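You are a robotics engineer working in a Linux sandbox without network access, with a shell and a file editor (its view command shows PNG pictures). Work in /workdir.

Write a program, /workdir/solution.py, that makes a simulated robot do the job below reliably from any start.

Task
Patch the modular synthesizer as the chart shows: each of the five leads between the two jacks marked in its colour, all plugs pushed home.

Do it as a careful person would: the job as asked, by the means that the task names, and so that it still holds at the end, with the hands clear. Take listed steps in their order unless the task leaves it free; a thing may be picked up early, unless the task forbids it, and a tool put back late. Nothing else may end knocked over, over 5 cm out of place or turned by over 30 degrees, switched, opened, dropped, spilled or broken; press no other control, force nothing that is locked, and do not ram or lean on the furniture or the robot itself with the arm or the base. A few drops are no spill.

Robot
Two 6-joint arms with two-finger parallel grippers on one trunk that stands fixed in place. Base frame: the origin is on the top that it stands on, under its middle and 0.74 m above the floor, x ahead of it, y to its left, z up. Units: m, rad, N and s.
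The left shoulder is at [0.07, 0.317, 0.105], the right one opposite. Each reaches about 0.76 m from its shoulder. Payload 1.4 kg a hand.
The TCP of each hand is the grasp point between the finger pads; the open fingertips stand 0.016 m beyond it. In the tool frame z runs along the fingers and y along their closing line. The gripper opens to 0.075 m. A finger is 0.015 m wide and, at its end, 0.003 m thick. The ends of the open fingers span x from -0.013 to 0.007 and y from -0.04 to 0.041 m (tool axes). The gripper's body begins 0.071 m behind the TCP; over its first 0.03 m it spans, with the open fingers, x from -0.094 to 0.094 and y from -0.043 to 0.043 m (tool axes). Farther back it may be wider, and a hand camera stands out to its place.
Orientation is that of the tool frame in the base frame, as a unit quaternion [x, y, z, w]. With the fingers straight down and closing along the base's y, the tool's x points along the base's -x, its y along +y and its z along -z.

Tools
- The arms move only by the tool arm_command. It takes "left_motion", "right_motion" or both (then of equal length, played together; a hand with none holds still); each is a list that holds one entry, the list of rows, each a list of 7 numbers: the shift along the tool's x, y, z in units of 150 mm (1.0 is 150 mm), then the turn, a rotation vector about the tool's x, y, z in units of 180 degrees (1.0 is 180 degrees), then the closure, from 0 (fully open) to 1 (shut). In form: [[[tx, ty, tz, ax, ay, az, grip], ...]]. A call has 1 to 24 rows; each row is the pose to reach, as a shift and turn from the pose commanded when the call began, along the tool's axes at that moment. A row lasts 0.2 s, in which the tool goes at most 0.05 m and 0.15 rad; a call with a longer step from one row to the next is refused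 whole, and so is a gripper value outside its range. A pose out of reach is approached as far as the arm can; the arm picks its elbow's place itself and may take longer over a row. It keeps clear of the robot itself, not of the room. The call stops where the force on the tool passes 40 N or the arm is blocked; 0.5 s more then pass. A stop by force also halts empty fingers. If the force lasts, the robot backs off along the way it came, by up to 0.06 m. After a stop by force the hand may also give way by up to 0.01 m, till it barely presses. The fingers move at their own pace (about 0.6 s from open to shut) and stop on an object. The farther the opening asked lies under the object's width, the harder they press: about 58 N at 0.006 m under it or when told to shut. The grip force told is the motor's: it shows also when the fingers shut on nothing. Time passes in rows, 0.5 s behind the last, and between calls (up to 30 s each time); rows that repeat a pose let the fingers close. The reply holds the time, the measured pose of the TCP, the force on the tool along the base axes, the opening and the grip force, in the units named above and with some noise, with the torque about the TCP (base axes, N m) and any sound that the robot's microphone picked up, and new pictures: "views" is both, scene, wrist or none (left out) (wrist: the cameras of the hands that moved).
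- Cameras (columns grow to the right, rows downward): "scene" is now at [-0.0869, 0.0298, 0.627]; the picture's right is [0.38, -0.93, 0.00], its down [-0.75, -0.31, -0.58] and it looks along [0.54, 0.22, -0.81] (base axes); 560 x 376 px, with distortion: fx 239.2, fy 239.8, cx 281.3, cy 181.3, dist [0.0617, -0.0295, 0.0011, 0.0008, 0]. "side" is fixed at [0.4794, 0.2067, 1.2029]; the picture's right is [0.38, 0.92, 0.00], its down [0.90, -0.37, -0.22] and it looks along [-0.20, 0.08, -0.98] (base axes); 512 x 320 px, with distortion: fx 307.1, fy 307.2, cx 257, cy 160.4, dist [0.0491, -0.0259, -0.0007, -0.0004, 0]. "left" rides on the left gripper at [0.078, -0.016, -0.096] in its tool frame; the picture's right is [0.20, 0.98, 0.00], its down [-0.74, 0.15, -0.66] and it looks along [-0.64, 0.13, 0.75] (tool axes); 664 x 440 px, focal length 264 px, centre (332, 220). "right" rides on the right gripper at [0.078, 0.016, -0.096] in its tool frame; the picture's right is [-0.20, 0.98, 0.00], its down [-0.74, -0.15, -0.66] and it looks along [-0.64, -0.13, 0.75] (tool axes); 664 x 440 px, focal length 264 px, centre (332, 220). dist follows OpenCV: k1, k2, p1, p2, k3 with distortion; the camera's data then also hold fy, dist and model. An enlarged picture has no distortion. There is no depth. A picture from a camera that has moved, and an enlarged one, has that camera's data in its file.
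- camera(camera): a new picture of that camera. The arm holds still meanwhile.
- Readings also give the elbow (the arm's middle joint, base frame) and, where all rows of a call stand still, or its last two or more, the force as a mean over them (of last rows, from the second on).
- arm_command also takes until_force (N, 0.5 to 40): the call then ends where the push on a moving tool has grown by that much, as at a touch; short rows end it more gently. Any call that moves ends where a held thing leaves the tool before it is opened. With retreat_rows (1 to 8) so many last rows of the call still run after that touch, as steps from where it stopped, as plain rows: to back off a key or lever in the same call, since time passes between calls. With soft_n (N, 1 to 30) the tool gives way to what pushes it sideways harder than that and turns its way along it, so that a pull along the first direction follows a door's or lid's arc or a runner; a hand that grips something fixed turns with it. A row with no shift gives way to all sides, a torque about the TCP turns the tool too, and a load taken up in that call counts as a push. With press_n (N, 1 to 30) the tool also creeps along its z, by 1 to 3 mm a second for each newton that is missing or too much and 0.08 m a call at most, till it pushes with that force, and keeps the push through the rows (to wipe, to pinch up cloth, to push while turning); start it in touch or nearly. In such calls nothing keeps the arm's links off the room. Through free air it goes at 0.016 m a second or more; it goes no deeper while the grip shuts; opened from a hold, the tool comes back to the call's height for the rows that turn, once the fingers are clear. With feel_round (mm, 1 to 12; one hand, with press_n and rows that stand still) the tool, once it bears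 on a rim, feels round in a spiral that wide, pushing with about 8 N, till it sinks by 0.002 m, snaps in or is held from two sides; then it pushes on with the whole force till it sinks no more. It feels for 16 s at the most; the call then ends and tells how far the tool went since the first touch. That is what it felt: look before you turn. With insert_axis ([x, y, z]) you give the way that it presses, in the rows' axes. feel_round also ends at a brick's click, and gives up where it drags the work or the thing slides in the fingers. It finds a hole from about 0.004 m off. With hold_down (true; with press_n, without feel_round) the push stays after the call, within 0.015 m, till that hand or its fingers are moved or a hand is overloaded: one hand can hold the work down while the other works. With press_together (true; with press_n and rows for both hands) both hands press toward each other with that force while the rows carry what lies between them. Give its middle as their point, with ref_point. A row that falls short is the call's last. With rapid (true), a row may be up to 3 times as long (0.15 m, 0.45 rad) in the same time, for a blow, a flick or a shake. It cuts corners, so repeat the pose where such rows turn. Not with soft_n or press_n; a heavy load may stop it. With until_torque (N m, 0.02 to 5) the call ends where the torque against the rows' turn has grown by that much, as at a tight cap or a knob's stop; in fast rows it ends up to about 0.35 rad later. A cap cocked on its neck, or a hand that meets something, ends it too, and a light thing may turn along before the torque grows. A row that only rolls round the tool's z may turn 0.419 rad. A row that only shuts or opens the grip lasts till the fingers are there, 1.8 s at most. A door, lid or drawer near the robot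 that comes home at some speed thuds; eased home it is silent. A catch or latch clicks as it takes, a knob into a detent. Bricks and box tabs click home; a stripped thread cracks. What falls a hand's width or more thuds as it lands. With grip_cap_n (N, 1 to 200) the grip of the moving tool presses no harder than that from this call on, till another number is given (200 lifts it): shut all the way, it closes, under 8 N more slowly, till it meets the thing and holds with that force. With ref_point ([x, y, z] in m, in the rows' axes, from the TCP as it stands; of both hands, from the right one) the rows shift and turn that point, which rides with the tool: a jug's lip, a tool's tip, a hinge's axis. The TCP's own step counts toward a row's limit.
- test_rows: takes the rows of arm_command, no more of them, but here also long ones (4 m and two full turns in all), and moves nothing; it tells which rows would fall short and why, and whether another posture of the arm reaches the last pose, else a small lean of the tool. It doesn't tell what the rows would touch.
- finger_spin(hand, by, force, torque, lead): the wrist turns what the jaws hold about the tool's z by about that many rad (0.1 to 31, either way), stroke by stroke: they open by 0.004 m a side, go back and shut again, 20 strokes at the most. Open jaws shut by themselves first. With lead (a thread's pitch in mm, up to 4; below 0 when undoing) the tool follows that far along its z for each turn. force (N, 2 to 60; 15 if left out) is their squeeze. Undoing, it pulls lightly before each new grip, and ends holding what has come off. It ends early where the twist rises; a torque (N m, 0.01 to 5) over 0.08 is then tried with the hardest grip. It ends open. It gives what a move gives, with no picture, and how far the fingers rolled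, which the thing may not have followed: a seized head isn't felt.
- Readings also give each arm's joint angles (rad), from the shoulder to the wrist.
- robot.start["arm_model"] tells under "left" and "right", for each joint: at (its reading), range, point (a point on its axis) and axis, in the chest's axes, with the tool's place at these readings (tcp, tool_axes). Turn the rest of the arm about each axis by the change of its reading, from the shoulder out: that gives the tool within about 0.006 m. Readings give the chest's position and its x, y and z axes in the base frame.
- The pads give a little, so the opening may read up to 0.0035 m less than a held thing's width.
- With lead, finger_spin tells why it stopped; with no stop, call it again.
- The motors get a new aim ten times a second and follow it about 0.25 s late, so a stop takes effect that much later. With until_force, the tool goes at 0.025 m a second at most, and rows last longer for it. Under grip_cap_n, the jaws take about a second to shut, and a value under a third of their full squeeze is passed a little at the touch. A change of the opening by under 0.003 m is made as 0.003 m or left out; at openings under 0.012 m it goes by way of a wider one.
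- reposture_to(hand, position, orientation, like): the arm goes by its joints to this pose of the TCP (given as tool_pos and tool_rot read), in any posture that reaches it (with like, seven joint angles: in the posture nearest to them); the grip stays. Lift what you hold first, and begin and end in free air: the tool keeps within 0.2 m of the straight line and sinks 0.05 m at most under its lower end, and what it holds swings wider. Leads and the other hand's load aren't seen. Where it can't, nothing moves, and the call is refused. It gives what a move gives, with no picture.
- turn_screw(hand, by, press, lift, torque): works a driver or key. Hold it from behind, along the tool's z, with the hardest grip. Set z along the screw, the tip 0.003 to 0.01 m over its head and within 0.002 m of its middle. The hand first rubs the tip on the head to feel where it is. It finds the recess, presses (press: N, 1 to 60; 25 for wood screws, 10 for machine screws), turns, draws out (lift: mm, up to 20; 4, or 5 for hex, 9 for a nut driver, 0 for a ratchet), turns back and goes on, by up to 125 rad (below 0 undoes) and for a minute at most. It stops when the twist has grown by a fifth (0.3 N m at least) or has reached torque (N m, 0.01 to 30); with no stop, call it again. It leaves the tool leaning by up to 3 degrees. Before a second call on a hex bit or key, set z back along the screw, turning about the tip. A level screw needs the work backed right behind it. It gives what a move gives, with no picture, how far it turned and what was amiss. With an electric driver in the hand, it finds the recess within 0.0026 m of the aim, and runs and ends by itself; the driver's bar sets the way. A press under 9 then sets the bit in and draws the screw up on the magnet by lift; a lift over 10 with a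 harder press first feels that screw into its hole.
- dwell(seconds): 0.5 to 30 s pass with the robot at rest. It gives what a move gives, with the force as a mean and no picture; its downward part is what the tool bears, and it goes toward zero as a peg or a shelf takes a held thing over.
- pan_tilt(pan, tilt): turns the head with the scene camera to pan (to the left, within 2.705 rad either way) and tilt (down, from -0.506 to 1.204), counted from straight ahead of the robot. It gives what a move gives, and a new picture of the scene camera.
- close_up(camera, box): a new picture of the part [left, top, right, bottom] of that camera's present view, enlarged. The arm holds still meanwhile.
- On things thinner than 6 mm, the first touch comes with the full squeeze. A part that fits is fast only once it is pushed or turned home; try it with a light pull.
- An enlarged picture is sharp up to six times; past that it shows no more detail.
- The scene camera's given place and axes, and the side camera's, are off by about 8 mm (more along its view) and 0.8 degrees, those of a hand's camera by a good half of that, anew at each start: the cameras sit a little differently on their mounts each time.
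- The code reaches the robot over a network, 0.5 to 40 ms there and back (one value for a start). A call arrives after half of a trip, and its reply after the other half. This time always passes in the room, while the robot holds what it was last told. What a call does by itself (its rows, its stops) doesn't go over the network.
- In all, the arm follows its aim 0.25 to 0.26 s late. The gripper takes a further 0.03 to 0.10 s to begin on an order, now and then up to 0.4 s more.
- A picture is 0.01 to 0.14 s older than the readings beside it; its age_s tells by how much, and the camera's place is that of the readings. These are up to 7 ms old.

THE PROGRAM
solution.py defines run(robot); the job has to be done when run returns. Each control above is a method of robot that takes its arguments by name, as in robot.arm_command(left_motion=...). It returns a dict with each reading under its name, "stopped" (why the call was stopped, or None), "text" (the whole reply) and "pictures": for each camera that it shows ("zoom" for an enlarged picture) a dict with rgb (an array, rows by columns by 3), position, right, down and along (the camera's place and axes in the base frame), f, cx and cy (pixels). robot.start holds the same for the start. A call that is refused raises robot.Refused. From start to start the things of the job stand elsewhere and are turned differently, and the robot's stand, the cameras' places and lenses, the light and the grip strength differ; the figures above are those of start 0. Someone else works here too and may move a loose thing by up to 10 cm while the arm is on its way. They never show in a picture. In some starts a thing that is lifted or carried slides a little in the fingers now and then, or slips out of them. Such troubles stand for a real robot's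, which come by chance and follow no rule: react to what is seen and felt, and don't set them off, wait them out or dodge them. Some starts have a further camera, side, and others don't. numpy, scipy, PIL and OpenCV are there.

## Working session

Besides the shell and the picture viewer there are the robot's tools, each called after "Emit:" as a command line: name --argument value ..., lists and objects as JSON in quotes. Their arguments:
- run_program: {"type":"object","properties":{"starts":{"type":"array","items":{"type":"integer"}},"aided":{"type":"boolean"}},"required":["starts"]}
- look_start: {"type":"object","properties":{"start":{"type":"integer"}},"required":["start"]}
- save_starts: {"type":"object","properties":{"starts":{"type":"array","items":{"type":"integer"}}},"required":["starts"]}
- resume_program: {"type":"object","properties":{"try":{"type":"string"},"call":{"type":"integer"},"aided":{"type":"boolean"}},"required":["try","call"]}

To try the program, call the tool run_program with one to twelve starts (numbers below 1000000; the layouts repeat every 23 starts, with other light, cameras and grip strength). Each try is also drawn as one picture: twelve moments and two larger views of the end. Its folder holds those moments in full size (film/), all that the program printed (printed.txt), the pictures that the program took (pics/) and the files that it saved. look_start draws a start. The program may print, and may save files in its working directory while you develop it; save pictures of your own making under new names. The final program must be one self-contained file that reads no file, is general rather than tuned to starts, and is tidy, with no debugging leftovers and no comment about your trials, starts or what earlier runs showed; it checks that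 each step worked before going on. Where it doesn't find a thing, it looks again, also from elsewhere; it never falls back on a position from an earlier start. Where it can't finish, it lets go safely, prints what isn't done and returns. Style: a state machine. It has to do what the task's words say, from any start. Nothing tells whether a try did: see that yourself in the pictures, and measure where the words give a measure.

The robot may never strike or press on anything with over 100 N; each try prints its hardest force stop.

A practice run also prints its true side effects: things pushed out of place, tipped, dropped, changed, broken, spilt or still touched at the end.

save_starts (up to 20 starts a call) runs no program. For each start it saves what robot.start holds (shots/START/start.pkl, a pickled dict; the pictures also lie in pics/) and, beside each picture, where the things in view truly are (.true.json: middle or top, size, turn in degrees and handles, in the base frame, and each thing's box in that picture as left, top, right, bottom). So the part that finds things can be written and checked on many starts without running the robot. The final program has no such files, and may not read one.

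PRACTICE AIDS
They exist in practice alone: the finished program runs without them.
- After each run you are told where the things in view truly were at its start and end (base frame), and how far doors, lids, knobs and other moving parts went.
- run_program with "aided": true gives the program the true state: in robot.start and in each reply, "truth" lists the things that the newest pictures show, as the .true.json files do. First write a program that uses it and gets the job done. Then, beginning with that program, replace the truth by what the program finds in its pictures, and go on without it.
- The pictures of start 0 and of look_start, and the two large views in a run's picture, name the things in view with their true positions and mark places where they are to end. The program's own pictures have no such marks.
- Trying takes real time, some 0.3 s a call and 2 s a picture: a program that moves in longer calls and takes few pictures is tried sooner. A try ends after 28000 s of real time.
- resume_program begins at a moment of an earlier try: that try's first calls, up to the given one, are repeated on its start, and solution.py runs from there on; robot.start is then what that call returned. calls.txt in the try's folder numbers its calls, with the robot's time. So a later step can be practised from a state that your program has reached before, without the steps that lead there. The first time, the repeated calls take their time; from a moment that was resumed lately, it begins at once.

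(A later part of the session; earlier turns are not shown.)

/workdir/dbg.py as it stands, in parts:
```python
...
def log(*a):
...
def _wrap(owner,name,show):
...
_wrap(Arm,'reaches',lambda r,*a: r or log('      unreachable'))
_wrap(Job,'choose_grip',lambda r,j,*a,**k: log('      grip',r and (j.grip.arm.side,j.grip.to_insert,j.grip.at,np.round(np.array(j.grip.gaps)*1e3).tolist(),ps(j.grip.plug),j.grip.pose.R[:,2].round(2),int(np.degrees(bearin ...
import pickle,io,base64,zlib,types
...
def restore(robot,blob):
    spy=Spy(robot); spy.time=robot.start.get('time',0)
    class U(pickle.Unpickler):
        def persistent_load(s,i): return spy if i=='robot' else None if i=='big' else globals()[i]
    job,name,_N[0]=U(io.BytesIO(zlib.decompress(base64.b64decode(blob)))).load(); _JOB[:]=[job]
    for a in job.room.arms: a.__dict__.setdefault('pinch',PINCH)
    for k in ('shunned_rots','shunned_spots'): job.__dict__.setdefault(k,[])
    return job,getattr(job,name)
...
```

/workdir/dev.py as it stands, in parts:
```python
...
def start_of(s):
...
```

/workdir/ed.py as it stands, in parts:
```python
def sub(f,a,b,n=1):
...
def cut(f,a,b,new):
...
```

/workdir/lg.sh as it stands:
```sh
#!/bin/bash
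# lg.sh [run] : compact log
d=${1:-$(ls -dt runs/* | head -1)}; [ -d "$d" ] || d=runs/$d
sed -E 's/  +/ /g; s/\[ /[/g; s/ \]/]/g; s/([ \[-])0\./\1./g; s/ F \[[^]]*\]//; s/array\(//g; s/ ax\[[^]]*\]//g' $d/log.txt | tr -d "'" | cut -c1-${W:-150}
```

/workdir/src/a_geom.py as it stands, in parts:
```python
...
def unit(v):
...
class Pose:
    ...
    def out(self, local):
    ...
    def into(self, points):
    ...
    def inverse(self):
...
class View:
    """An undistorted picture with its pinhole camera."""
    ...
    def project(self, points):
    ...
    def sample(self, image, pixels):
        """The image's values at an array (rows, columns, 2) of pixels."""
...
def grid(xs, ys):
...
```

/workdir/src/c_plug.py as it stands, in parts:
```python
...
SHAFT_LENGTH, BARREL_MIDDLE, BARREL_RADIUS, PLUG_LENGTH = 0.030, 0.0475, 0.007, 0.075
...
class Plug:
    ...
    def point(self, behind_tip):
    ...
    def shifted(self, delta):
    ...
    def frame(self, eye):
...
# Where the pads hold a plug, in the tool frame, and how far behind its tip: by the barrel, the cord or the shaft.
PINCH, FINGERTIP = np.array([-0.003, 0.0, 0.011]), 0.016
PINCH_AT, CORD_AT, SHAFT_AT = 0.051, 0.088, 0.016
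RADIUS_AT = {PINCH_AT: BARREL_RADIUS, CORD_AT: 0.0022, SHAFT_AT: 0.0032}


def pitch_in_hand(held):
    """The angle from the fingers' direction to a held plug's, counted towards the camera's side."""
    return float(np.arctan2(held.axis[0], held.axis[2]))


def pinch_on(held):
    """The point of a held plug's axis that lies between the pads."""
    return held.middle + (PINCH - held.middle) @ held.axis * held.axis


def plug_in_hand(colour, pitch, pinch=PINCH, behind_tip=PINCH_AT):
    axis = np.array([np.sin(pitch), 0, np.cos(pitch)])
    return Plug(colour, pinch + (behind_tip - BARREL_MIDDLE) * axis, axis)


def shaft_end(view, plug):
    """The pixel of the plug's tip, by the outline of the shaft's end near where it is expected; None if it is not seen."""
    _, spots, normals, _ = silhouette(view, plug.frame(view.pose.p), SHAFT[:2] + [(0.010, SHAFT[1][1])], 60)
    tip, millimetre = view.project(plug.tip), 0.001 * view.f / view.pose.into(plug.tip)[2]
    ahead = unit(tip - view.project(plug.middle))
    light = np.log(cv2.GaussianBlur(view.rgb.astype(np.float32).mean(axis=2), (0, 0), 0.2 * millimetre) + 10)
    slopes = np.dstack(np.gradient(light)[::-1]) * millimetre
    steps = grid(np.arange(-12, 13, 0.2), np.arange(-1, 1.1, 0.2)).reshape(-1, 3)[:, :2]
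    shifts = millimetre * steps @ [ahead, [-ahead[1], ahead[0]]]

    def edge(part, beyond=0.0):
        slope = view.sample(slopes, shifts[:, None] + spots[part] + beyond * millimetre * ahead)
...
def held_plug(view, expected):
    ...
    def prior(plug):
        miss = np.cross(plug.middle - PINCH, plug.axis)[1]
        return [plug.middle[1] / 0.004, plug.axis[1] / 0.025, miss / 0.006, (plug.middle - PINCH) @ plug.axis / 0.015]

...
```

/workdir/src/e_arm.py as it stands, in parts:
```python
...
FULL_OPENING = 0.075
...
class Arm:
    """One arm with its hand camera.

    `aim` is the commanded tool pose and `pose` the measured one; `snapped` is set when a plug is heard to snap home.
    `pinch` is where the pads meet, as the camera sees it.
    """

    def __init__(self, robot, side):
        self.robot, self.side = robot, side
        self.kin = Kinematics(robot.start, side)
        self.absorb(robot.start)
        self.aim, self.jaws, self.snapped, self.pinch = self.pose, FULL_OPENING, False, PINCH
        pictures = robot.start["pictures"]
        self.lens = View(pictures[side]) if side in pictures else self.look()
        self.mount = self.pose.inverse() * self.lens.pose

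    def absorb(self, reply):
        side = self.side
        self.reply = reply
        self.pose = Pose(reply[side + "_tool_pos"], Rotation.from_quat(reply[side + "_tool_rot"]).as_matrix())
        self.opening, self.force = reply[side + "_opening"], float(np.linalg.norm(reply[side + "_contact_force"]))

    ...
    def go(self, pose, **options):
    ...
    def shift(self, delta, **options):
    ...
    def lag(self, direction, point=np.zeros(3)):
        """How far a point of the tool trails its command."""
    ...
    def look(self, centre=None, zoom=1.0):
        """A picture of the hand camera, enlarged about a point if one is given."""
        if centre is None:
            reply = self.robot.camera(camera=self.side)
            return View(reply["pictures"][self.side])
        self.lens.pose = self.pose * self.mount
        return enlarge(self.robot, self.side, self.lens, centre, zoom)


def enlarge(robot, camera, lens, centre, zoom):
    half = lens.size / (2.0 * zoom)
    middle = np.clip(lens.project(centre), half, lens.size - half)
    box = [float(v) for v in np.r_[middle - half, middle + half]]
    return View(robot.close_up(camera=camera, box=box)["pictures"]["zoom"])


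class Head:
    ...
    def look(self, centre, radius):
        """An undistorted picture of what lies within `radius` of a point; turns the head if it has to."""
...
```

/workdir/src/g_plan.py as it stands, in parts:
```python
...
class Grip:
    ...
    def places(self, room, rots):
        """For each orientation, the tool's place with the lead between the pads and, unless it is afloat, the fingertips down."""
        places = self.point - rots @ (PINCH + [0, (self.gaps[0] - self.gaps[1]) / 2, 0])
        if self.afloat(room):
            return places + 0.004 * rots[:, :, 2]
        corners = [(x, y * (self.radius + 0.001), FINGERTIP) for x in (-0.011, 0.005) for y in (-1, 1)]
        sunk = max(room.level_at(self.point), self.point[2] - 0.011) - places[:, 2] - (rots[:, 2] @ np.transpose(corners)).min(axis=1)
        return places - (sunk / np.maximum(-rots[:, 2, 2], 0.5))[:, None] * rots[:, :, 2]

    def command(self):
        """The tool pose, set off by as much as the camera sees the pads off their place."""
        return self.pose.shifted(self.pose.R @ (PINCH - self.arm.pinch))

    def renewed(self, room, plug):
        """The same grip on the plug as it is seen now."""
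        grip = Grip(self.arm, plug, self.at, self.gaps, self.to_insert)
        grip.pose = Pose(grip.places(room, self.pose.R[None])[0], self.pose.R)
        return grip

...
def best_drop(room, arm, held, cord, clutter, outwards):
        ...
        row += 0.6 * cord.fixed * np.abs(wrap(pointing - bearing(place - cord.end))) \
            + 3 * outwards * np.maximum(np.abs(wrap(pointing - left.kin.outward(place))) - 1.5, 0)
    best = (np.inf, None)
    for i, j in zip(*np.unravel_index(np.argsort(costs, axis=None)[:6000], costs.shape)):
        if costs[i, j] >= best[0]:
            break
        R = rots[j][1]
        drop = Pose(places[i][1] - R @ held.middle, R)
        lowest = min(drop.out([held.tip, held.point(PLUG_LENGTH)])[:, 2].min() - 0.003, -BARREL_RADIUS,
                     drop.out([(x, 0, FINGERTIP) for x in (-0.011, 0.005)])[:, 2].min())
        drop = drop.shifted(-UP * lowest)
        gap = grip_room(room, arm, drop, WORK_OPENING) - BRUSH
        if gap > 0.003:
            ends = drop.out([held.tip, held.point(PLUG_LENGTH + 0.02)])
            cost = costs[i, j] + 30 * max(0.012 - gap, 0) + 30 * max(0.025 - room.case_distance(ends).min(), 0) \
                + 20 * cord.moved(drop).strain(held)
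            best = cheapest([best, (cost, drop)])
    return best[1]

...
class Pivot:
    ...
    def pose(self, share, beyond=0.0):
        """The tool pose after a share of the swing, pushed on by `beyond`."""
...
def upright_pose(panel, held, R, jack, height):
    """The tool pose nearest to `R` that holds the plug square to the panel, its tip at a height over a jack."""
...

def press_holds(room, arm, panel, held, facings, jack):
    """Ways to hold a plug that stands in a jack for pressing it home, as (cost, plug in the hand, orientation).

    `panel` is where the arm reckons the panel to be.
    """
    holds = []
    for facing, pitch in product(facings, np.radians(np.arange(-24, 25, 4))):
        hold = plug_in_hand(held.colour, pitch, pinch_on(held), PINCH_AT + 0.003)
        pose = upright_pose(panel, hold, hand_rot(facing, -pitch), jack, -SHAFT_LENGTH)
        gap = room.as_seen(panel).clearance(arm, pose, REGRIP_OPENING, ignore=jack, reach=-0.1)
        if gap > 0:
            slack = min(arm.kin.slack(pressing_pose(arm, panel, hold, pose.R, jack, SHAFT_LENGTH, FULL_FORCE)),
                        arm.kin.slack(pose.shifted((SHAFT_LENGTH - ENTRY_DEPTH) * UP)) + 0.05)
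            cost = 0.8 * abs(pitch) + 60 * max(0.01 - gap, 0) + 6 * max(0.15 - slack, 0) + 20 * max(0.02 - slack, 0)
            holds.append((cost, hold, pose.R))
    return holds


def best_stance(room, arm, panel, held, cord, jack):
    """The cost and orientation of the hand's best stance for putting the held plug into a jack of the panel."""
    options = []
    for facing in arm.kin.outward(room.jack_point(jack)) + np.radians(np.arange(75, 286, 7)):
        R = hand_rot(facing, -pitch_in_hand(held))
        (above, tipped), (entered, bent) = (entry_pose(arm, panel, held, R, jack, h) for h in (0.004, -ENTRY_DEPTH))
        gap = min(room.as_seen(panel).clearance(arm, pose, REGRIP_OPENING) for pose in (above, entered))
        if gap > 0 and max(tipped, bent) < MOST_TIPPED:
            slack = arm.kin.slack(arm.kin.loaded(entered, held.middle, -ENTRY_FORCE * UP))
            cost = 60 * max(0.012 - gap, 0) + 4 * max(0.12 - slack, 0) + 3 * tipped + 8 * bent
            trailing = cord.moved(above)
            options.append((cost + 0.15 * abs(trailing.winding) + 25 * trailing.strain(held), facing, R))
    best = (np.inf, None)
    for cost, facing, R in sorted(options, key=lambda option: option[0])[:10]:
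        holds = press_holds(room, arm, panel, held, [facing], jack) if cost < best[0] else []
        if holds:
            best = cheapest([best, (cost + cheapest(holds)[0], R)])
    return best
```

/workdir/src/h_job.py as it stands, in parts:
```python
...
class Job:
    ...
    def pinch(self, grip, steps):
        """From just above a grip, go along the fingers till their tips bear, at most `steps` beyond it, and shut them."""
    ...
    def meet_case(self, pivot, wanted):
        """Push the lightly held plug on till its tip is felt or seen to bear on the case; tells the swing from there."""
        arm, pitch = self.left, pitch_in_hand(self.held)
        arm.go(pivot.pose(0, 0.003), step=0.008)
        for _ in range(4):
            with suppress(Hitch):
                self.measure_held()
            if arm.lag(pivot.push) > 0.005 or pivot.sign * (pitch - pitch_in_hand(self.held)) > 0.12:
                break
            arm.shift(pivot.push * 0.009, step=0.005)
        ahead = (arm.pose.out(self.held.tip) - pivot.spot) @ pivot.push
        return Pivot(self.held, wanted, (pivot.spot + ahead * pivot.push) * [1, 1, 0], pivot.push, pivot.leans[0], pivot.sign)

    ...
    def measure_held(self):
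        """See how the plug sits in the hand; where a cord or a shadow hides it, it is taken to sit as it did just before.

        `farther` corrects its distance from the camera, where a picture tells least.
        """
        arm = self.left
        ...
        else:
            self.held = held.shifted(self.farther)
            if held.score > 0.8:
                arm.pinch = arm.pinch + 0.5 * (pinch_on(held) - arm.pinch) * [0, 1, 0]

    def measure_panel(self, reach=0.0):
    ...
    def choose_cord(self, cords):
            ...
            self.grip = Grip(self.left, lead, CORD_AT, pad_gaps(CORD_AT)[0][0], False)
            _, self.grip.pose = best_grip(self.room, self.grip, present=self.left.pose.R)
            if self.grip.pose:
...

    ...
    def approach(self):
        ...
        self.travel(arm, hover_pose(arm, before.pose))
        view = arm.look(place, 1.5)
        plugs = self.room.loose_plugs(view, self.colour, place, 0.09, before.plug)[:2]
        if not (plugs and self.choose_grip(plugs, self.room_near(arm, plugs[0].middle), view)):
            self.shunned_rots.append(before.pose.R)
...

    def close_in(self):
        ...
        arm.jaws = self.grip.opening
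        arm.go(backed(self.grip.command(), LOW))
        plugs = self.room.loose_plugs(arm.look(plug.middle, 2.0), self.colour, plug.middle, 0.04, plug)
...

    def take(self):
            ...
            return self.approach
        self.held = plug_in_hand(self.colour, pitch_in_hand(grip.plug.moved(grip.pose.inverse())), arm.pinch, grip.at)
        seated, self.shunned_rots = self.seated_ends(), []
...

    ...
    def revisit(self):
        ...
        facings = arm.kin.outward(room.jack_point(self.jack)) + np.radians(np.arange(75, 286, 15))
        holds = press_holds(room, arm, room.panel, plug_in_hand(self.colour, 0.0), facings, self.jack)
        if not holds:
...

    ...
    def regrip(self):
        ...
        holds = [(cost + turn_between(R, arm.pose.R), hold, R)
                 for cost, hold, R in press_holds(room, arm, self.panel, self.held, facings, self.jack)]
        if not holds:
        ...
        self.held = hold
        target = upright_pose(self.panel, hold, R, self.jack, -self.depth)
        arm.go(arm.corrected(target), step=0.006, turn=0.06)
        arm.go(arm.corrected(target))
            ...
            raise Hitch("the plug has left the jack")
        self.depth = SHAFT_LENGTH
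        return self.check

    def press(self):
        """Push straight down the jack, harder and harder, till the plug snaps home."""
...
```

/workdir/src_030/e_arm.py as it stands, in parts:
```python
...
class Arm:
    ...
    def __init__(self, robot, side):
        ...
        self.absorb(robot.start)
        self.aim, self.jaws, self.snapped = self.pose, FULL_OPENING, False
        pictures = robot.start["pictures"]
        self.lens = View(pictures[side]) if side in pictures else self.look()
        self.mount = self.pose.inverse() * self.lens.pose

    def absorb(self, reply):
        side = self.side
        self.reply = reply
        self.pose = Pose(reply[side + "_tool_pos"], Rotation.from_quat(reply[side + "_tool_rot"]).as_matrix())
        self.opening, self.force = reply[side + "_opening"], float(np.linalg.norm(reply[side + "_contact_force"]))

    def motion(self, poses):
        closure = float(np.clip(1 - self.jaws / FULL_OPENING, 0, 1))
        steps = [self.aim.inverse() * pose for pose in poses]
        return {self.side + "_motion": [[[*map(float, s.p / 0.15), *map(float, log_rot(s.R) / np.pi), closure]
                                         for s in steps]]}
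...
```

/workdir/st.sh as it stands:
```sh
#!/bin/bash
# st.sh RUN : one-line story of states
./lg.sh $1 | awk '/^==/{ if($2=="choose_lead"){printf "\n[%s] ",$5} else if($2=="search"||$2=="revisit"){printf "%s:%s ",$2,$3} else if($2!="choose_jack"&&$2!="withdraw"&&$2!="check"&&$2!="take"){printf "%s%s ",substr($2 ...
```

```bash
cd /workdir && cat ed.py && cp -r src src_032 && cat > /tmp/e1.py <<'E'
exec(open('ed.py').read())
sub('c_plug','''PINCH, FINGERTIP = np.array([-0.003, 0.0, 0.011]), 0.016
''','''PINCH, FINGERTIP = np.array([-0.002, 0.0, 0.011]), 0.016
''')
sub('c_plug','''RADIUS_AT = {PINCH_AT: BARREL_RADIUS, CORD_AT: 0.0022, SHAFT_AT: 0.0032}

''','''RADIUS_AT = {PINCH_AT: BARREL_RADIUS, CORD_AT: 0.0022, SHAFT_AT: 0.0032}
# The outline of a finger's end as its hand's camera sees it, from the pad round to the back (x, y beyond the pad, z).
FINGER_END = np.array([(-0.012, 0.0001, 0.0075), (-0.005, 0.0001, 0.0155), (0.0062, 0.0001, 0.0155),
                       (0.0065, 0.0025, 0.0155), (0.007, 0.0052, 0.0)])


def fingers_offset(view, opening):
    """How far off their place the open fingers' ends are seen, in a view given in the tool frame; None if they are not seen."""
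    millimetre = 0.001 * view.f / view.pose.into(PINCH)[2]
    light = np.log(cv2.GaussianBlur(view.rgb.astype(np.float32).mean(axis=2), (0, 0), 0.4 * millimetre) + 25)
    slopes = np.dstack(np.gradient(light)[::-1]) * millimetre
    shifts = millimetre * grid(*[np.arange(-12, 12, 0.15)] * 2).reshape(-1, 3)[:, :2]
    ends, rays = [], []
    for side in (-1, 1):
        corners = (FINGER_END + [0, opening / 2, 0]) * [1, side, 1]
        pixels = view.project(corners)
        spots = np.linspace(pixels[:-1], pixels[1:], 13)[1::2].reshape(-1, 2)
        normals = np.tile(side * unit(np.diff(pixels, axis=0)) @ [[0, -1], [1, 0]], (6, 1))
        slope = view.sample(slopes, shifts[:, None] + spots)
        match = np.mean(np.sum(slope * normals, axis=2) / (np.linalg.norm(slope, axis=2) + 0.15), axis=1)
        if match.max() < 0.58:
            return None
        ends.append(corners[2])
        rays.append(view.rays(pixels[2] + shifts[match.argmax()]))
    lengths, miss = np.linalg.lstsq(np.c_[-rays[0], rays[1]], ends[1] - ends[0], rcond=None)[:2]
    offset = view.pose.p + (lengths @ rays - ends[0] - ends[1]) / 2
    return offset if np.sqrt(miss.sum()) < 0.0015 and np.linalg.norm(offset) < 0.025 else None

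''')
sub('c_plug','plug.middle[1] / 0.004, plug.axis[1] / 0.025, miss / 0.006','plug.middle[1] / 0.002, plug.axis[1] / 0.025, miss / 0.005')
sub('e_arm','''    `pinch` is where the pads meet, as the camera sees it.
''','''    `mount` is the camera's pose in the tool frame.
''')
cut('e_arm','''        self.aim, self.jaws, self.snapped, self.pinch =''','''    def absorb(self''','''        self.aim, self.jaws, self.snapped = self.pose, FULL_OPENING, False
        pictures = robot.start["pictures"]
        self.lens = View((pictures if side in pictures else robot.camera(camera=side)["pictures"])[side])
        self.mount, self.calibrated = self.pose.inverse() * self.lens.pose, False
        self.calibrate(self.lens)

    def calibrate(self, view):
        """Unless it is done, correct the camera's place, and a view's with it, by where that view shows the open fingers."""
        view.pose = self.mount
        offset = None if self.calibrated else fingers_offset(view, self.opening)
        if offset is not None:
            self.mount, self.calibrated = self.mount.shifted(-offset), True
        view.pose = self.pose * self.mount

''')
cut('e_arm','''        if centre is None:
            reply = self.robot.camera''','''def enlarge(''','''        self.lens.pose = self.pose * self.mount
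        if centre is None:
            view = View(self.robot.camera(camera=self.side)["pictures"][self.side])
        else:
            view = enlarge(self.robot, self.side, self.lens, centre, zoom)
        view.pose = self.lens.pose
        return view


''')
cut('g_plan','''    def command(self):''','''    def renewed(''','')
sub('g_plan','''        corners = [(x, y * (self.radius + 0.001), FINGERTIP) for x in (-0.011, 0.005) for y in (-1, 1)]
''','''        corners = [(FINGER_END[k] + [0, self.radius + 0.001, 0]) * [1, side, 1] for k in range(3) for side in (-1, 1)]
''')
sub('g_plan','''        lowest = min(drop.out([held.tip, held.point(PLUG_LENGTH)])[:, 2].min() - 0.003, -BARREL_RADIUS,
                     drop.out([(x, 0, FINGERTIP) for x in (-0.011, 0.005)])[:, 2].min())
''','''        lowest = min(drop.out([held.tip, held.point(PLUG_LENGTH)])[:, 2].min() - 0.003, -BARREL_RADIUS,
                     drop.out(FINGER_END)[:, 2].min() - 0.001)
''')
sub('g_plan','def press_holds(room, arm, panel, held, facings, jack):','def press_holds(room, arm, panel, colour, facings, jack):')
sub('g_plan','hold = plug_in_hand(held.colour, pitch, pinch_on(held), PINCH_AT + 0.003)','hold = plug_in_hand(colour, pitch, PINCH + [0.001, 0, 0], PINCH_AT + 0.002)')
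sub('g_plan','holds = press_holds(room, arm, panel, held, [facing], jack)','holds = press_holds(room, arm, panel, held.colour, [facing], jack)')
s=open('src/h_job.py').read()
s=s.replace('self.grip.command()','self.grip.pose').replace('grip.command()','grip.pose')
open('src/h_job.py','w').write(s)
sub('h_job','press_holds(room, arm, room.panel, plug_in_hand(self.colour, 0.0), facings, self.jack)','press_holds(room, arm, room.panel, self.colour, facings, self.jack)')
sub('h_job','press_holds(room, arm, self.panel, self.held, facings, self.jack)','press_holds(room, arm, self.panel, self.colour, facings, self.jack)')
sub('h_job','grip.pose.inverse())), arm.pinch, grip.at)','grip.pose.inverse())), PINCH, grip.at)')
sub('h_job','''            if held.score > 0.8:
                arm.pinch = arm.pinch + 0.5 * (pinch_on(held) - arm.pinch) * [0, 1, 0]
''','')
sub('h_job','''        view = arm.look(place, 1.5)
''','''        view = arm.look(place, 1.5)
        arm.calibrate(view)
''')
cut('h_job','''        arm, pitch = self.left, pitch_in_hand(self.held)
        arm.go(pivot.pose(0, 0.003)''','''        ahead = (arm.pose.out''','''        arm, before = self.left, self.held
        arm.go(pivot.pose(0, 0.003), step=0.008)
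        for _ in range(4):
            if arm.lag(pivot.push) > 0.005:
                break
            self.held = copy(before)
            with suppress(Hitch):
                self.measure_held()
            if self.held.score > 0.65 and pivot.sign * (pitch_in_hand(before) - pitch_in_hand(self.held)) > 0.12:
                break
            self.held = before
            arm.shift(pivot.push * 0.009, step=0.005)
''')
sub('h_job','''        target = upright_pose(self.panel, hold, R, self.jack, -self.depth)
''','''        target = upright_pose(self.panel, hold, R, self.jack, -min(self.depth + 0.004 * self.tries["missed"], SHAFT_LENGTH))
''')
sub('h_job','''        self.depth = SHAFT_LENGTH
        return self.check
''','''        self.depth = SHAFT_LENGTH
        self.tries["missed"] += 1
        return self.check
''')
s=open('dbg.py').read()
s=s.replace(",'pin%.1f'%(j.grip.arm.pinch[1]*1e3))",")").replace("a.__dict__.setdefault('pinch',PINCH)","a.__dict__.setdefault('calibrated',False)")
s+='''_wrap(globals(),'fingers_offset',lambda r,*a: log('      fingers',r is not None and (r*1e3).round(1)))
'''
open('dbg.py','w').write(s)
E
python3 /tmp/e1.py && grep -n "pinch\b" src/*.py | grep -v "self.pinch\|pivot.pinch" ; ./build.sh full && python3 - <<'E'
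exec(open('/workdir/dev.py').read())
print([ (s,side) for s in range(40) for side in ('left','right') if not Arm(start_of(s),side).calibrated])
print(np.mean([Arm(start_of(s),'left').mount.p for s in range(40)],0),np.mean([Arm(start_of(s),'right').mount.p for s in range(40)],0))
E
```

```text
def sub(f,a,b,n=1):
    f='/workdir/src/'+f+'.py' if '.' not in f else f
    s=open(f).read(); assert s.count(a)>=1,(f,a)
    assert n==0 or s.count(a)==n,(f,a,s.count(a))
    open(f,'w').write(s.replace(a,b))
def cut(f,a,b,new):
    f='/workdir/src/'+f+'.py' if '.' not in f else f
    s=open(f).read(); i=s.index(a); j=s.index(b,i) if b else len(s); open(f,'w').write(s[:i]+new+s[j:])
src/c_plug.py:339:def plug_in_hand(colour, pitch, pinch=PINCH, behind_tip=PINCH_AT):
src/c_plug.py:341:    return Plug(colour, pinch + (behind_tip - BARREL_MIDDLE) * axis, axis)
src/g_plan.py:211:        pinch = self.spot + self.length * (UP * np.cos(slant) - self.push * np.sin(slant))
src/h_job.py:100:    def pinch(self, grip, steps):
[(19, 'right'), (28, 'left'), (32, 'left')]
[ 0.0787 -0.0168 -0.095 ] [ 0.0785  0.0161 -0.0956]
```

Emit:
run_program --starts '[4,8,10,13,14,19]' --aided true

```text
start 4: the program ran to its end; ended at 1539 s after 1583 calls; force stops 0; side effects: none; picture: runs/033_start4/film.png
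truly, at the start (base frame, m): red patch lead middle [0.388, 0.661, 0.003]; red patch plug middle [0.421, 0.54, 0.007], turned -172.0 degrees; red patch plug middle [0.381, 0.536, 0.007], turned -171.0 degrees; yellow patch lead middle [0.313, -0.246, 0.004]; yellow patch plug middle [0.24, -0.145, 0.007], turned 35.0 degrees; yellow patch plug middle [0.275, -0.127, 0.007], turned -164.0 degrees; green patch lead middle [0.233, 0.697, 0.003]; green patch plug middle [0.313, 0.6, 0.007], turned -148.0 degrees; green patch plug middle [0.278, 0.58, 0.007], turned -148.0 degrees; blue patch lead middle [0.355, -0.262, 0.004]; blue patch plug middle [0.327, -0.141, 0.007], turned -87.0 degrees; blue patch plug middle [0.369, -0.137, 0.007], turned 6.0 degrees; purple patch lead middle [0.424, -0.179, 0.003]; purple patch plug middle [0.407, -0.055, 0.007], turned 1.0 degrees; purple patch plug middle [0.447, -0.056, 0.007], turned 0.0 degrees; modular synthesizer middle [0.239, 0.231, 0.04], turned -87.0 degrees
truly, at the end (base frame, m): red patch lead middle [0.21, 0.35, 0.119]; red patch plug middle [0.253, 0.294, 0.074], turned 28.0 degrees; red patch plug middle [0.162, 0.351, 0.074], turned -128.0 degrees; yellow patch lead middle [0.202, 0.285, 0.107]; yellow patch plug middle [0.165, 0.289, 0.074], turned -123.0 degrees; yellow patch plug middle [0.213, 0.23, 0.074], turned -77.0 degrees; green patch lead middle [0.235, 0.197, 0.119]; green patch plug middle [0.209, 0.292, 0.074], turned 54.0 degrees; green patch plug middle [0.264, 0.108, 0.074], turned 56.0 degrees; blue patch lead middle [0.267, 0.102, 0.123]; blue patch plug middle [0.261, 0.17, 0.074], turned 41.0 degrees; blue patch plug middle [0.22, 0.106, 0.074], turned -90.0 degrees; purple patch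 lead middle [0.166, 0.162, 0.098]; purple patch plug middle [0.169, 0.227, 0.074], turned 45.0 degrees; purple patch plug middle [0.173, 0.165, 0.074], turned -79.0 degrees
truly, parts that move: middle fret slides from 0 (shut) to 2 (open) mm: 0 at the start, 0 to 0 on the way, 0 at the end
seated 10 home 10 hitches 5

start 8: the program ran to its end; ended at 1198 s after 1242 calls; force stops 0; side effects: none; picture: runs/033_start8/film.png
truly, at the start (base frame, m): red patch lead middle [0.221, 0.832, 0.004]; red patch plug middle [0.288, 0.726, 0.007], turned 113.0 degrees; red patch plug middle [0.251, 0.71, 0.007], turned 15.0 degrees; yellow patch lead middle [0.38, -0.101, 0.003]; yellow patch plug middle [0.375, 0.024, 0.007], turned -5.0 degrees; yellow patch plug middle [0.415, 0.019, 0.007], turned -6.0 degrees; green patch lead middle [0.285, 0.743, 0.003]; green patch plug middle [0.339, 0.63, 0.007], turned -162.0 degrees; green patch plug middle [0.301, 0.619, 0.007], turned -160.0 degrees; blue patch lead middle [0.287, -0.181, 0.003]; blue patch plug middle [0.288, -0.057, 0.007], turned -8.0 degrees; blue patch plug middle [0.327, -0.063, 0.007], turned -7.0 degrees; purple patch lead middle [0.393, -0.252, 0.003]; purple patch plug middle [0.417, -0.129, 0.007], turned -18.0 degrees; purple patch plug middle [0.455, -0.143, 0.007], turned -19.0 degrees; modular synthesizer middle [0.249, 0.315, 0.04], turned -88.0 degrees
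truly, at the end (base frame, m): red patch lead middle [0.248, 0.454, 0.111]; red patch plug middle [0.176, 0.437, 0.074], turned 112.0 degrees; red patch plug middle [0.266, 0.377, 0.074], turned 94.0 degrees; yellow patch lead middle [0.24, 0.384, 0.113]; yellow patch plug middle [0.178, 0.375, 0.074], turned 82.0 degrees; yellow patch plug middle [0.223, 0.314, 0.074], turned -82.0 degrees; green patch lead middle [0.273, 0.307, 0.099]; green patch plug middle [0.271, 0.191, 0.074], turned 146.0 degrees; green patch plug middle [0.221, 0.376, 0.074], turned 80.0 degrees; blue patch lead middle [0.268, 0.198, 0.185]; blue patch plug middle [0.269, 0.253, 0.074], turned -93.0 degrees; blue patch plug middle [0.227, 0.19, 0.074], turned 52.0 degrees; purple patch lead middle [0.211, 0.291, 0.099]; purple patch plug middle [0.181, 0.251, 0.074], turned 136.0 degrees; purple patch plug middle [0.179, 0.313, 0.074], turned -54.0 degrees; modular synthesizer middle [0.249, 0.315, 0.04], turned -88.0 degrees
seated 10 home 10 hitches 1

start 10: the program ran to its end; ended at 1353 s after 1414 calls; force stops 0; side effects: none; picture: runs/033_start10/film.png
truly, at the start (base frame, m): red patch lead middle [0.301, 0.762, 0.003]; red patch plug middle [0.286, 0.637, 0.007], turned 167.0 degrees; red patch plug middle [0.248, 0.649, 0.007], turned 164.0 degrees; yellow patch lead middle [0.308, -0.192, 0.003]; yellow patch plug middle [0.25, -0.082, 0.007], turned 20.0 degrees; yellow patch plug middle [0.288, -0.069, 0.007], turned 21.0 degrees; green patch lead middle [0.376, 0.8, 0.003]; green patch plug middle [0.397, 0.678, 0.007], turned -177.0 degrees; green patch plug middle [0.357, 0.676, 0.007], turned -177.0 degrees; blue patch lead middle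 [0.371, -0.299, 0.003]; blue patch plug middle [0.347, -0.174, 0.007], turned -88.0 degrees; blue patch plug middle [0.386, -0.177, 0.007], turned 2.0 degrees; purple patch lead middle [0.473, -0.269, 0.005]; purple patch plug middle [0.444, -0.149, 0.007], turned -166.0 degrees; purple patch plug middle [0.485, -0.151, 0.008], turned -102.0 degrees; maple block middle [0.66, -0.04, 0.135], turned 90.0 degrees
truly, at the end (base frame, m): red patch lead middle [0.179, 0.346, 0.1]; red patch plug middle [0.244, 0.297, 0.074], turned 92.0 degrees; red patch plug middle [0.152, 0.353, 0.074], turned -145.0 degrees; yellow patch lead middle [0.201, 0.302, 0.103]; yellow patch plug middle [0.157, 0.291, 0.074], turned -164.0 degrees; yellow patch plug middle [0.205, 0.232, 0.074], turned -65.0 degrees; green patch lead middle [0.199, 0.185, 0.144]; green patch plug middle [0.2, 0.294, 0.074], turned 57.0 degrees; green patch plug middle [0.257, 0.111, 0.074], turned -57.0 degrees; blue patch lead middle [0.271, 0.096, 0.115]; blue patch plug middle [0.253, 0.173, 0.074], turned -88.0 degrees; blue patch plug middle [0.213, 0.108, 0.074], turned -159.0 degrees; purple patch lead middle [0.217, 0.22, 0.117]; purple patch plug middle [0.161, 0.229, 0.074], turned 156.0 degrees; purple patch plug middle [0.165, 0.167, 0.074], turned 107.0 degrees
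seated 10 home 10 hitches 2

start 13: the program ran to its end; ended at 1399 s after 1420 calls; force stops 0; side effects: none; picture: runs/033_start13/film.png
truly, at the start (base frame, m): red patch lead middle [0.214, 0.688, 0.003]; red patch plug middle [0.293, 0.591, 0.007], turned -148.0 degrees; red patch plug middle [0.259, 0.571, 0.007], turned -147.0 degrees; yellow patch lead middle [0.269, -0.306, 0.003]; yellow patch plug middle [0.231, -0.186, 0.007], turned 9.0 degrees; yellow patch plug middle [0.272, -0.181, 0.007], turned 9.0 degrees; green patch lead middle [0.463, 0.672, 0.003]; green patch plug middle [0.432, 0.551, 0.007], turned 158.0 degrees; green patch plug middle [0.395, 0.567, 0.007], turned 159.0 degrees; blue patch lead middle [0.224, -0.186, 0.003]; blue patch plug middle [0.248, -0.064, 0.007], turned -19.0 degrees; blue patch plug middle [0.286, -0.077, 0.007], turned -17.0 degrees; purple patch lead middle [0.489, -0.137, 0.003]; purple patch plug middle [0.406, -0.043, 0.007], turned 46.0 degrees; purple patch plug middle [0.439, -0.022, 0.007], turned 32.0 degrees; modular synthesizer middle [0.252, 0.274, 0.04], turned -89.0 degrees
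truly, at the end (base frame, m): red patch lead middle [0.225, 0.359, 0.18]; red patch plug middle [0.18, 0.397, 0.074], turned -31.0 degrees; red patch plug middle [0.269, 0.336, 0.074], turned 110.0 degrees; yellow patch lead middle [0.175, 0.305, 0.099]; yellow patch plug middle [0.181, 0.335, 0.074], turned 178.0 degrees; yellow patch plug middle [0.226, 0.273, 0.074], turned -87.0 degrees; green patch lead middle [0.255, 0.212, 0.114]; green patch plug middle [0.225, 0.335, 0.074], turned 65.0 degrees; green patch plug middle [0.271, 0.15, 0.074], turned 100.0 degrees; blue patch lead middle [0.269, 0.151, 0.182]; blue patch plug middle [0.271, 0.212, 0.074], turned -90.0 degrees; blue patch plug middle [0.227, 0.149, 0.074], turned 48.0 degrees; purple patch lead middle [0.184, 0.281, 0.093]; purple patch plug middle [0.182, 0.273, 0.074], turned -123.0 degrees; purple patch plug middle [0.183, 0.211, 0.074], turned -86.0 degrees; modular synthesizer middle [0.252, 0.274, 0.04], turned -89.0 degrees
truly, parts that move: middle fret slides from 0 (shut) to 2 (open) mm: 0 at the start, 0 to 0 on the way, 0 at the end
seated 10 home 10 hitches 3

start 14: the program ran to its end; ended at 1987 s after 2041 calls; force stops 3, the hardest at 43 N; side effects: none; picture: runs/033_start14/film.png
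truly, at the start (base frame, m): red patch lead middle [0.245, 0.757, 0.003]; red patch plug middle [0.291, 0.641, 0.007], turned -166.0 degrees; red patch plug middle [0.252, 0.632, 0.007], turned -165.0 degrees; yellow patch lead middle [0.265, -0.272, 0.003]; yellow patch plug middle [0.24, -0.15, 0.007], turned 4.0 degrees; yellow patch plug middle [0.28, -0.149, 0.007], turned 4.0 degrees; green patch lead middle [0.464, 0.717, 0.003]; green patch plug middle [0.428, 0.598, 0.007], turned 156.0 degrees; green patch plug middle [0.392, 0.615, 0.007], turned 157.0 degrees; blue patch lead middle [0.341, -0.3, 0.003]; blue patch plug middle [0.325, -0.176, 0.007], turned 0.0 degrees; blue patch plug middle [0.365, -0.177, 0.007], turned 0.0 degrees; purple patch lead middle [0.396, -0.161, 0.003]; purple patch plug middle [0.376, -0.037, 0.007], turned -1.0 degrees; purple patch plug middle [0.416, -0.039, 0.007], turned -1.0 degrees; modular synthesizer middle [0.225, 0.279, 0.04], turned -87.0 degrees
truly, at the end (base frame, m): red patch lead middle [0.171, 0.387, 0.099]; red patch plug middle [0.24, 0.342, 0.074], turned 94.0 degrees; red patch plug middle [0.148, 0.399, 0.074], turned -126.0 degrees; yellow patch lead middle [0.181, 0.346, 0.098]; yellow patch plug middle [0.152, 0.337, 0.074], turned -154.0 degrees; yellow patch plug middle [0.199, 0.278, 0.074], turned -75.0 degrees; green patch lead middle [0.196, 0.244, 0.124]; green patch plug middle [0.196, 0.339, 0.074], turned 127.0 degrees; green patch plug middle [0.249, 0.156, 0.074], turned -70.0 degrees; blue patch lead middle [0.262, 0.155, 0.16]; blue patch plug middle [0.246, 0.218, 0.074], turned -86.0 degrees; blue patch plug middle [0.205, 0.154, 0.074], turned -103.0 degrees; purple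 patch lead middle [0.154, 0.277, 0.092]; purple patch plug middle [0.155, 0.275, 0.074], turned -127.0 degrees; purple patch plug middle [0.158, 0.213, 0.074], turned -19.0 degrees; modular synthesizer middle [0.225, 0.279, 0.04], turned -87.0 degrees
seated 10 home 10 hitches 13

start 19: the program ran to its end; ended at 1227 s after 1225 calls; force stops 0; side effects: none; picture: runs/033_start19/film.png
truly, at the start (base frame, m): red patch lead middle [0.21, 0.662, 0.003]; red patch plug middle [0.278, 0.557, 0.007], turned -154.0 degrees; red patch plug middle [0.242, 0.54, 0.007], turned -153.0 degrees; yellow patch lead middle [0.277, -0.288, 0.004]; yellow patch plug middle [0.245, -0.167, 0.007], turned 7.0 degrees; yellow patch plug middle [0.286, -0.163, 0.007], turned -85.0 degrees; green patch lead middle [0.432, 0.645, 0.003]; green patch plug middle [0.421, 0.521, 0.007], turned 167.0 degrees; green patch plug middle [0.382, 0.531, 0.007], turned 168.0 degrees; blue patch lead middle [0.306, -0.261, 0.005]; blue patch plug middle [0.336, -0.132, 0.007], turned -15.0 degrees; blue patch plug middle [0.377, -0.167, 0.007], turned -22.0 degrees; purple patch lead middle [0.487, -0.316, 0.003]; purple patch plug middle [0.437, -0.202, 0.007], turned 17.0 degrees; purple patch plug middle [0.476, -0.192, 0.007], turned 16.0 degrees; modular synthesizer middle [0.233, 0.207, 0.04], turned -86.0 degrees
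truly, at the end (base frame, m): red patch lead middle [0.223, 0.348, 0.162]; red patch plug middle [0.246, 0.271, 0.074], turned 84.0 degrees; red patch plug middle [0.154, 0.326, 0.074], turned 78.0 degrees; yellow patch lead middle [0.166, 0.22, 0.105]; yellow patch plug middle [0.159, 0.264, 0.074], turned 160.0 degrees; yellow patch plug middle [0.207, 0.206, 0.074], turned -93.0 degrees; green patch lead middle [0.245, 0.173, 0.107]; green patch plug middle [0.203, 0.267, 0.074], turned 33.0 degrees; green patch plug middle [0.26, 0.085, 0.074], turned 60.0 degrees; blue patch lead middle [0.193, 0.133, 0.129]; blue patch plug middle [0.216, 0.082, 0.074], turned -3.0 degrees; blue patch plug middle [0.255, 0.147, 0.074], turned -171.0 degrees; purple patch lead middle [0.159, 0.149, 0.136]; purple patch plug middle [0.168, 0.141, 0.074], turned -63.0 degrees; purple patch plug middle [0.163, 0.202, 0.074], turned 4.0 degrees
seated 10 home 10 hitches 1
```

```bash
cd /workdir && cp -r src src_033 && for s in 4 8 10 13 14 19; do echo "##### $s"; ./st.sh 033_start$s | sed 's/search://g; s/appr clos/ac/g; s/alig ente regr pres lift/OK/g; s/ carr / /g'; done
```

```text
##### 4
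surv 
[4] yellow ac turn24 turn48 take55 OK 
[85] yellow ac turn103 turn124 turn148 take166 OK 
[197] purple ac turn235 turn263 take278 OK 
[309] purple ac turn335 turn360 take378 alig ente regr pres regr pres lift 
[427] green ac turn450 turn478 take498 OK 
[532] green ac turn555 turn599 take614 OK 
[643] blue ac turn664 turn687 take699 OK 
[734] blue ac turn769 turn810 take833 turn837 <<no room to turn the plug>> reco lay_840 lift 
[862] insp 
[890] blue ac lay_906 appr blue ac turn952 <<SNAG>> reco lay_960 lift 
[975] insp 
[1000] blue ac turn1023 <<SNAG>> reco lay_1031 lift 
[1044] insp 
[1053] blue ac appr ac turn1094 turn1126 take1142 OK 
[1176] red ac turn1197 turn1226 take1249 OK 
[1281] red ac turn1304 turn1338 <<SNAG>> reco lay_1345 lift 
[1356] insp 
[1360] red ac ac ac turn1420 <<the plug has left the finger>> reco lift 
[1455] insp 
[1460] red ac turn1494 turn1515 take1530 OK 
[1565] insp 
[1581] fini 
##### 8
surv 
[4] yellow ac turn24 turn43 take51 OK 
[82] yellow ac lay_99 ac turn120 turn143 take153 OK 
[189] purple ac turn208 turn248 take263 <<the plug has left the finger>> reco lift 
[268] insp 
[283] purple ac turn330 turn360 take375 OK 
[407] purple appr purple ac turn468 turn503 take518 OK 
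[550] green ac turn577 turn605 take618 OK 
[650] green ac turn672 turn697 take713 OK 
[747] blue ac turn764 turn795 take809 OK 
[845] blue ac lay_866 ac turn897 turn925 take947 OK 
[977] red appr ac turn1028 turn1053 take1067 OK 
[1103] red ac turn1126 turn1167 take1194 OK 
[1227] insp 
[1240] fini 
##### 10
surv 
[4] yellow ac turn23 turn49 take56 OK 
[84] yellow ac turn99 turn123 take134 OK 
[166] purple ac lay_178 ac turn219 turn250 take265 OK 
[297] purple ac turn318 turn344 take361 OK 
[396] green ac turn417 turn450 take463 OK 
[501] green ac ac lay_544 ac turn566 turn594 take611 OK 
[648] blue ac lay_681 ac turn727 turn757 <<SNAG>> reco lay_762 lift 
[774] insp 
[801] blue ac turn843 turn872 take887 OK 
[922] blue ac turn942 turn974 lay_974 appr ac turn1029 turn1070 take1090 OK 
[1124] red ac turn1146 turn1179 take1195 OK 
[1226] red ac turn1248 turn1286 take1301 alig ente regr pres free lift 
[1365] revisit:red regr pres lift 
[1398] insp 
[1412] fini 
##### 13
surv 
[4] yellow appr yellow ac lay_29 ac turn50 turn68 take74 OK 
[107] yellow ac turn121 turn146 take154 OK 
[189] purple ac turn216 <<the plug has left the finger>> reco lift 
[247] insp 
[269] purple ac turn301 turn324 take340 OK 
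[371] purple ac turn391 turn421 take435 alig ente regr pres free lift 
[502] revisit:purple regr pres lift 
[532] green ac turn562 turn594 lay_594 ac turn634 turn654 take667 OK 
[700] green ac ac appr ac turn769 turn803 take833 OK 
[867] blue ac turn882 turn912 take928 OK 
[959] blue ac lay_994 ac turn1035 turn1064 take1086 OK 
[1120] red appr ac turn1168 turn1189 take1201 OK 
[1233] red ac turn1263 <<the plug has left the finger>> reco lift 
[1290] insp 
[1294] red ac turn1326 turn1349 take1369 OK 
[1403] insp 
[1418] fini 
##### 14
surv 
[4] yellow ac lay_16 ac turn42 turn64 take71 OK 
[103] yellow ac turn118 turn146 take159 OK 
[192] purple ac lay_204 ac turn252 turn276 take293 OK 
[327] purple ac turn352 turn379 take390 alig ente feel back take404 alig ente feel back take419 alig ente feel back take433 alig ente regr pres free lift 
[496] revisit:purple regr pres free lift 
[555] revisit:purple regr pres free lift 
[627] revisit:purple regr pres regr pres regr pres regr pres regr pres regr <<too many tries to press the >> reco lift 
[712] insp 
[736] revisit:purple regr pres lift 
[777] green ac turn811 turn845 lay_845 ac turn875 turn897 take910 OK 
[943] green ac turn979 turn1000 take1016 OK <<SNAG>> shed lift <<SNAG>> shed lift <<SNAG>> shed lift 
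[1076] insp 
[1104] blue ac lay_1116 appr <<SNAG>> shed lift 
[1172] insp 
[1204] blue appr <<SNAG>> shed lift <<SNAG>> shed <<SNAG>> shed lift 
[1227] insp 
[1244] blue ac turn1263 turn1290 take1306 OK 
[1345] blue ac turn1365 turn1401 take1420 OK 
[1455] red ac turn1475 turn1504 take1519 OK 
[1555] red ac turn1583 turn1619 take1637 alig ente regr pres free lift 
[1713] revisit:red <<the jacks are not seen>> reco lift 
[1726] insp 
[1733] revisit:red <<the jacks are not seen>> reco lift 
[1750] insp 
[1757] revisit:red <<the jacks are not seen>> reco lift 
[1774] insp 
[1781] revisit:red <<the jacks are not seen>> reco lift 
[1798] insp 
[1805] revisit:red regr pres regr pres free lift 
[1879] revisit:red regr free <<SNAG>> shed <<SNAG>> shed lift 
[1920] insp 
[1933] revisit:red regr pres regr pres free <<the jacks are not seen>> reco lift 
[1997] insp 
[2012] revisit:red lift 
[2032] insp 
[2039] fini 
##### 19
surv 
[5] yellow ac lay_17 appr ac turn47 turn63 take69 OK 
[98] yellow ac turn111 <<SNAG>> reco lay_119 lift 
[127] insp 
[137] yellow ac turn156 turn171 turn187 take197 OK 
[232] purple ac lay_244 ac turn286 turn312 take327 OK 
[361] purple appr purple appr purple appr ac turn402 turn427 take442 OK 
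[473] green ac turn496 turn523 take537 OK 
[573] green ac turn597 turn639 take669 OK 
[700] blue ac turn719 turn746 take768 OK 
[800] blue ac lay_899 ac turn935 turn969 take984 OK 
[1020] red ac turn1041 turn1062 take1076 OK 
[1106] red ac turn1129 turn1154 take1170 OK 
[1210] insp 
[1223] fini 
```

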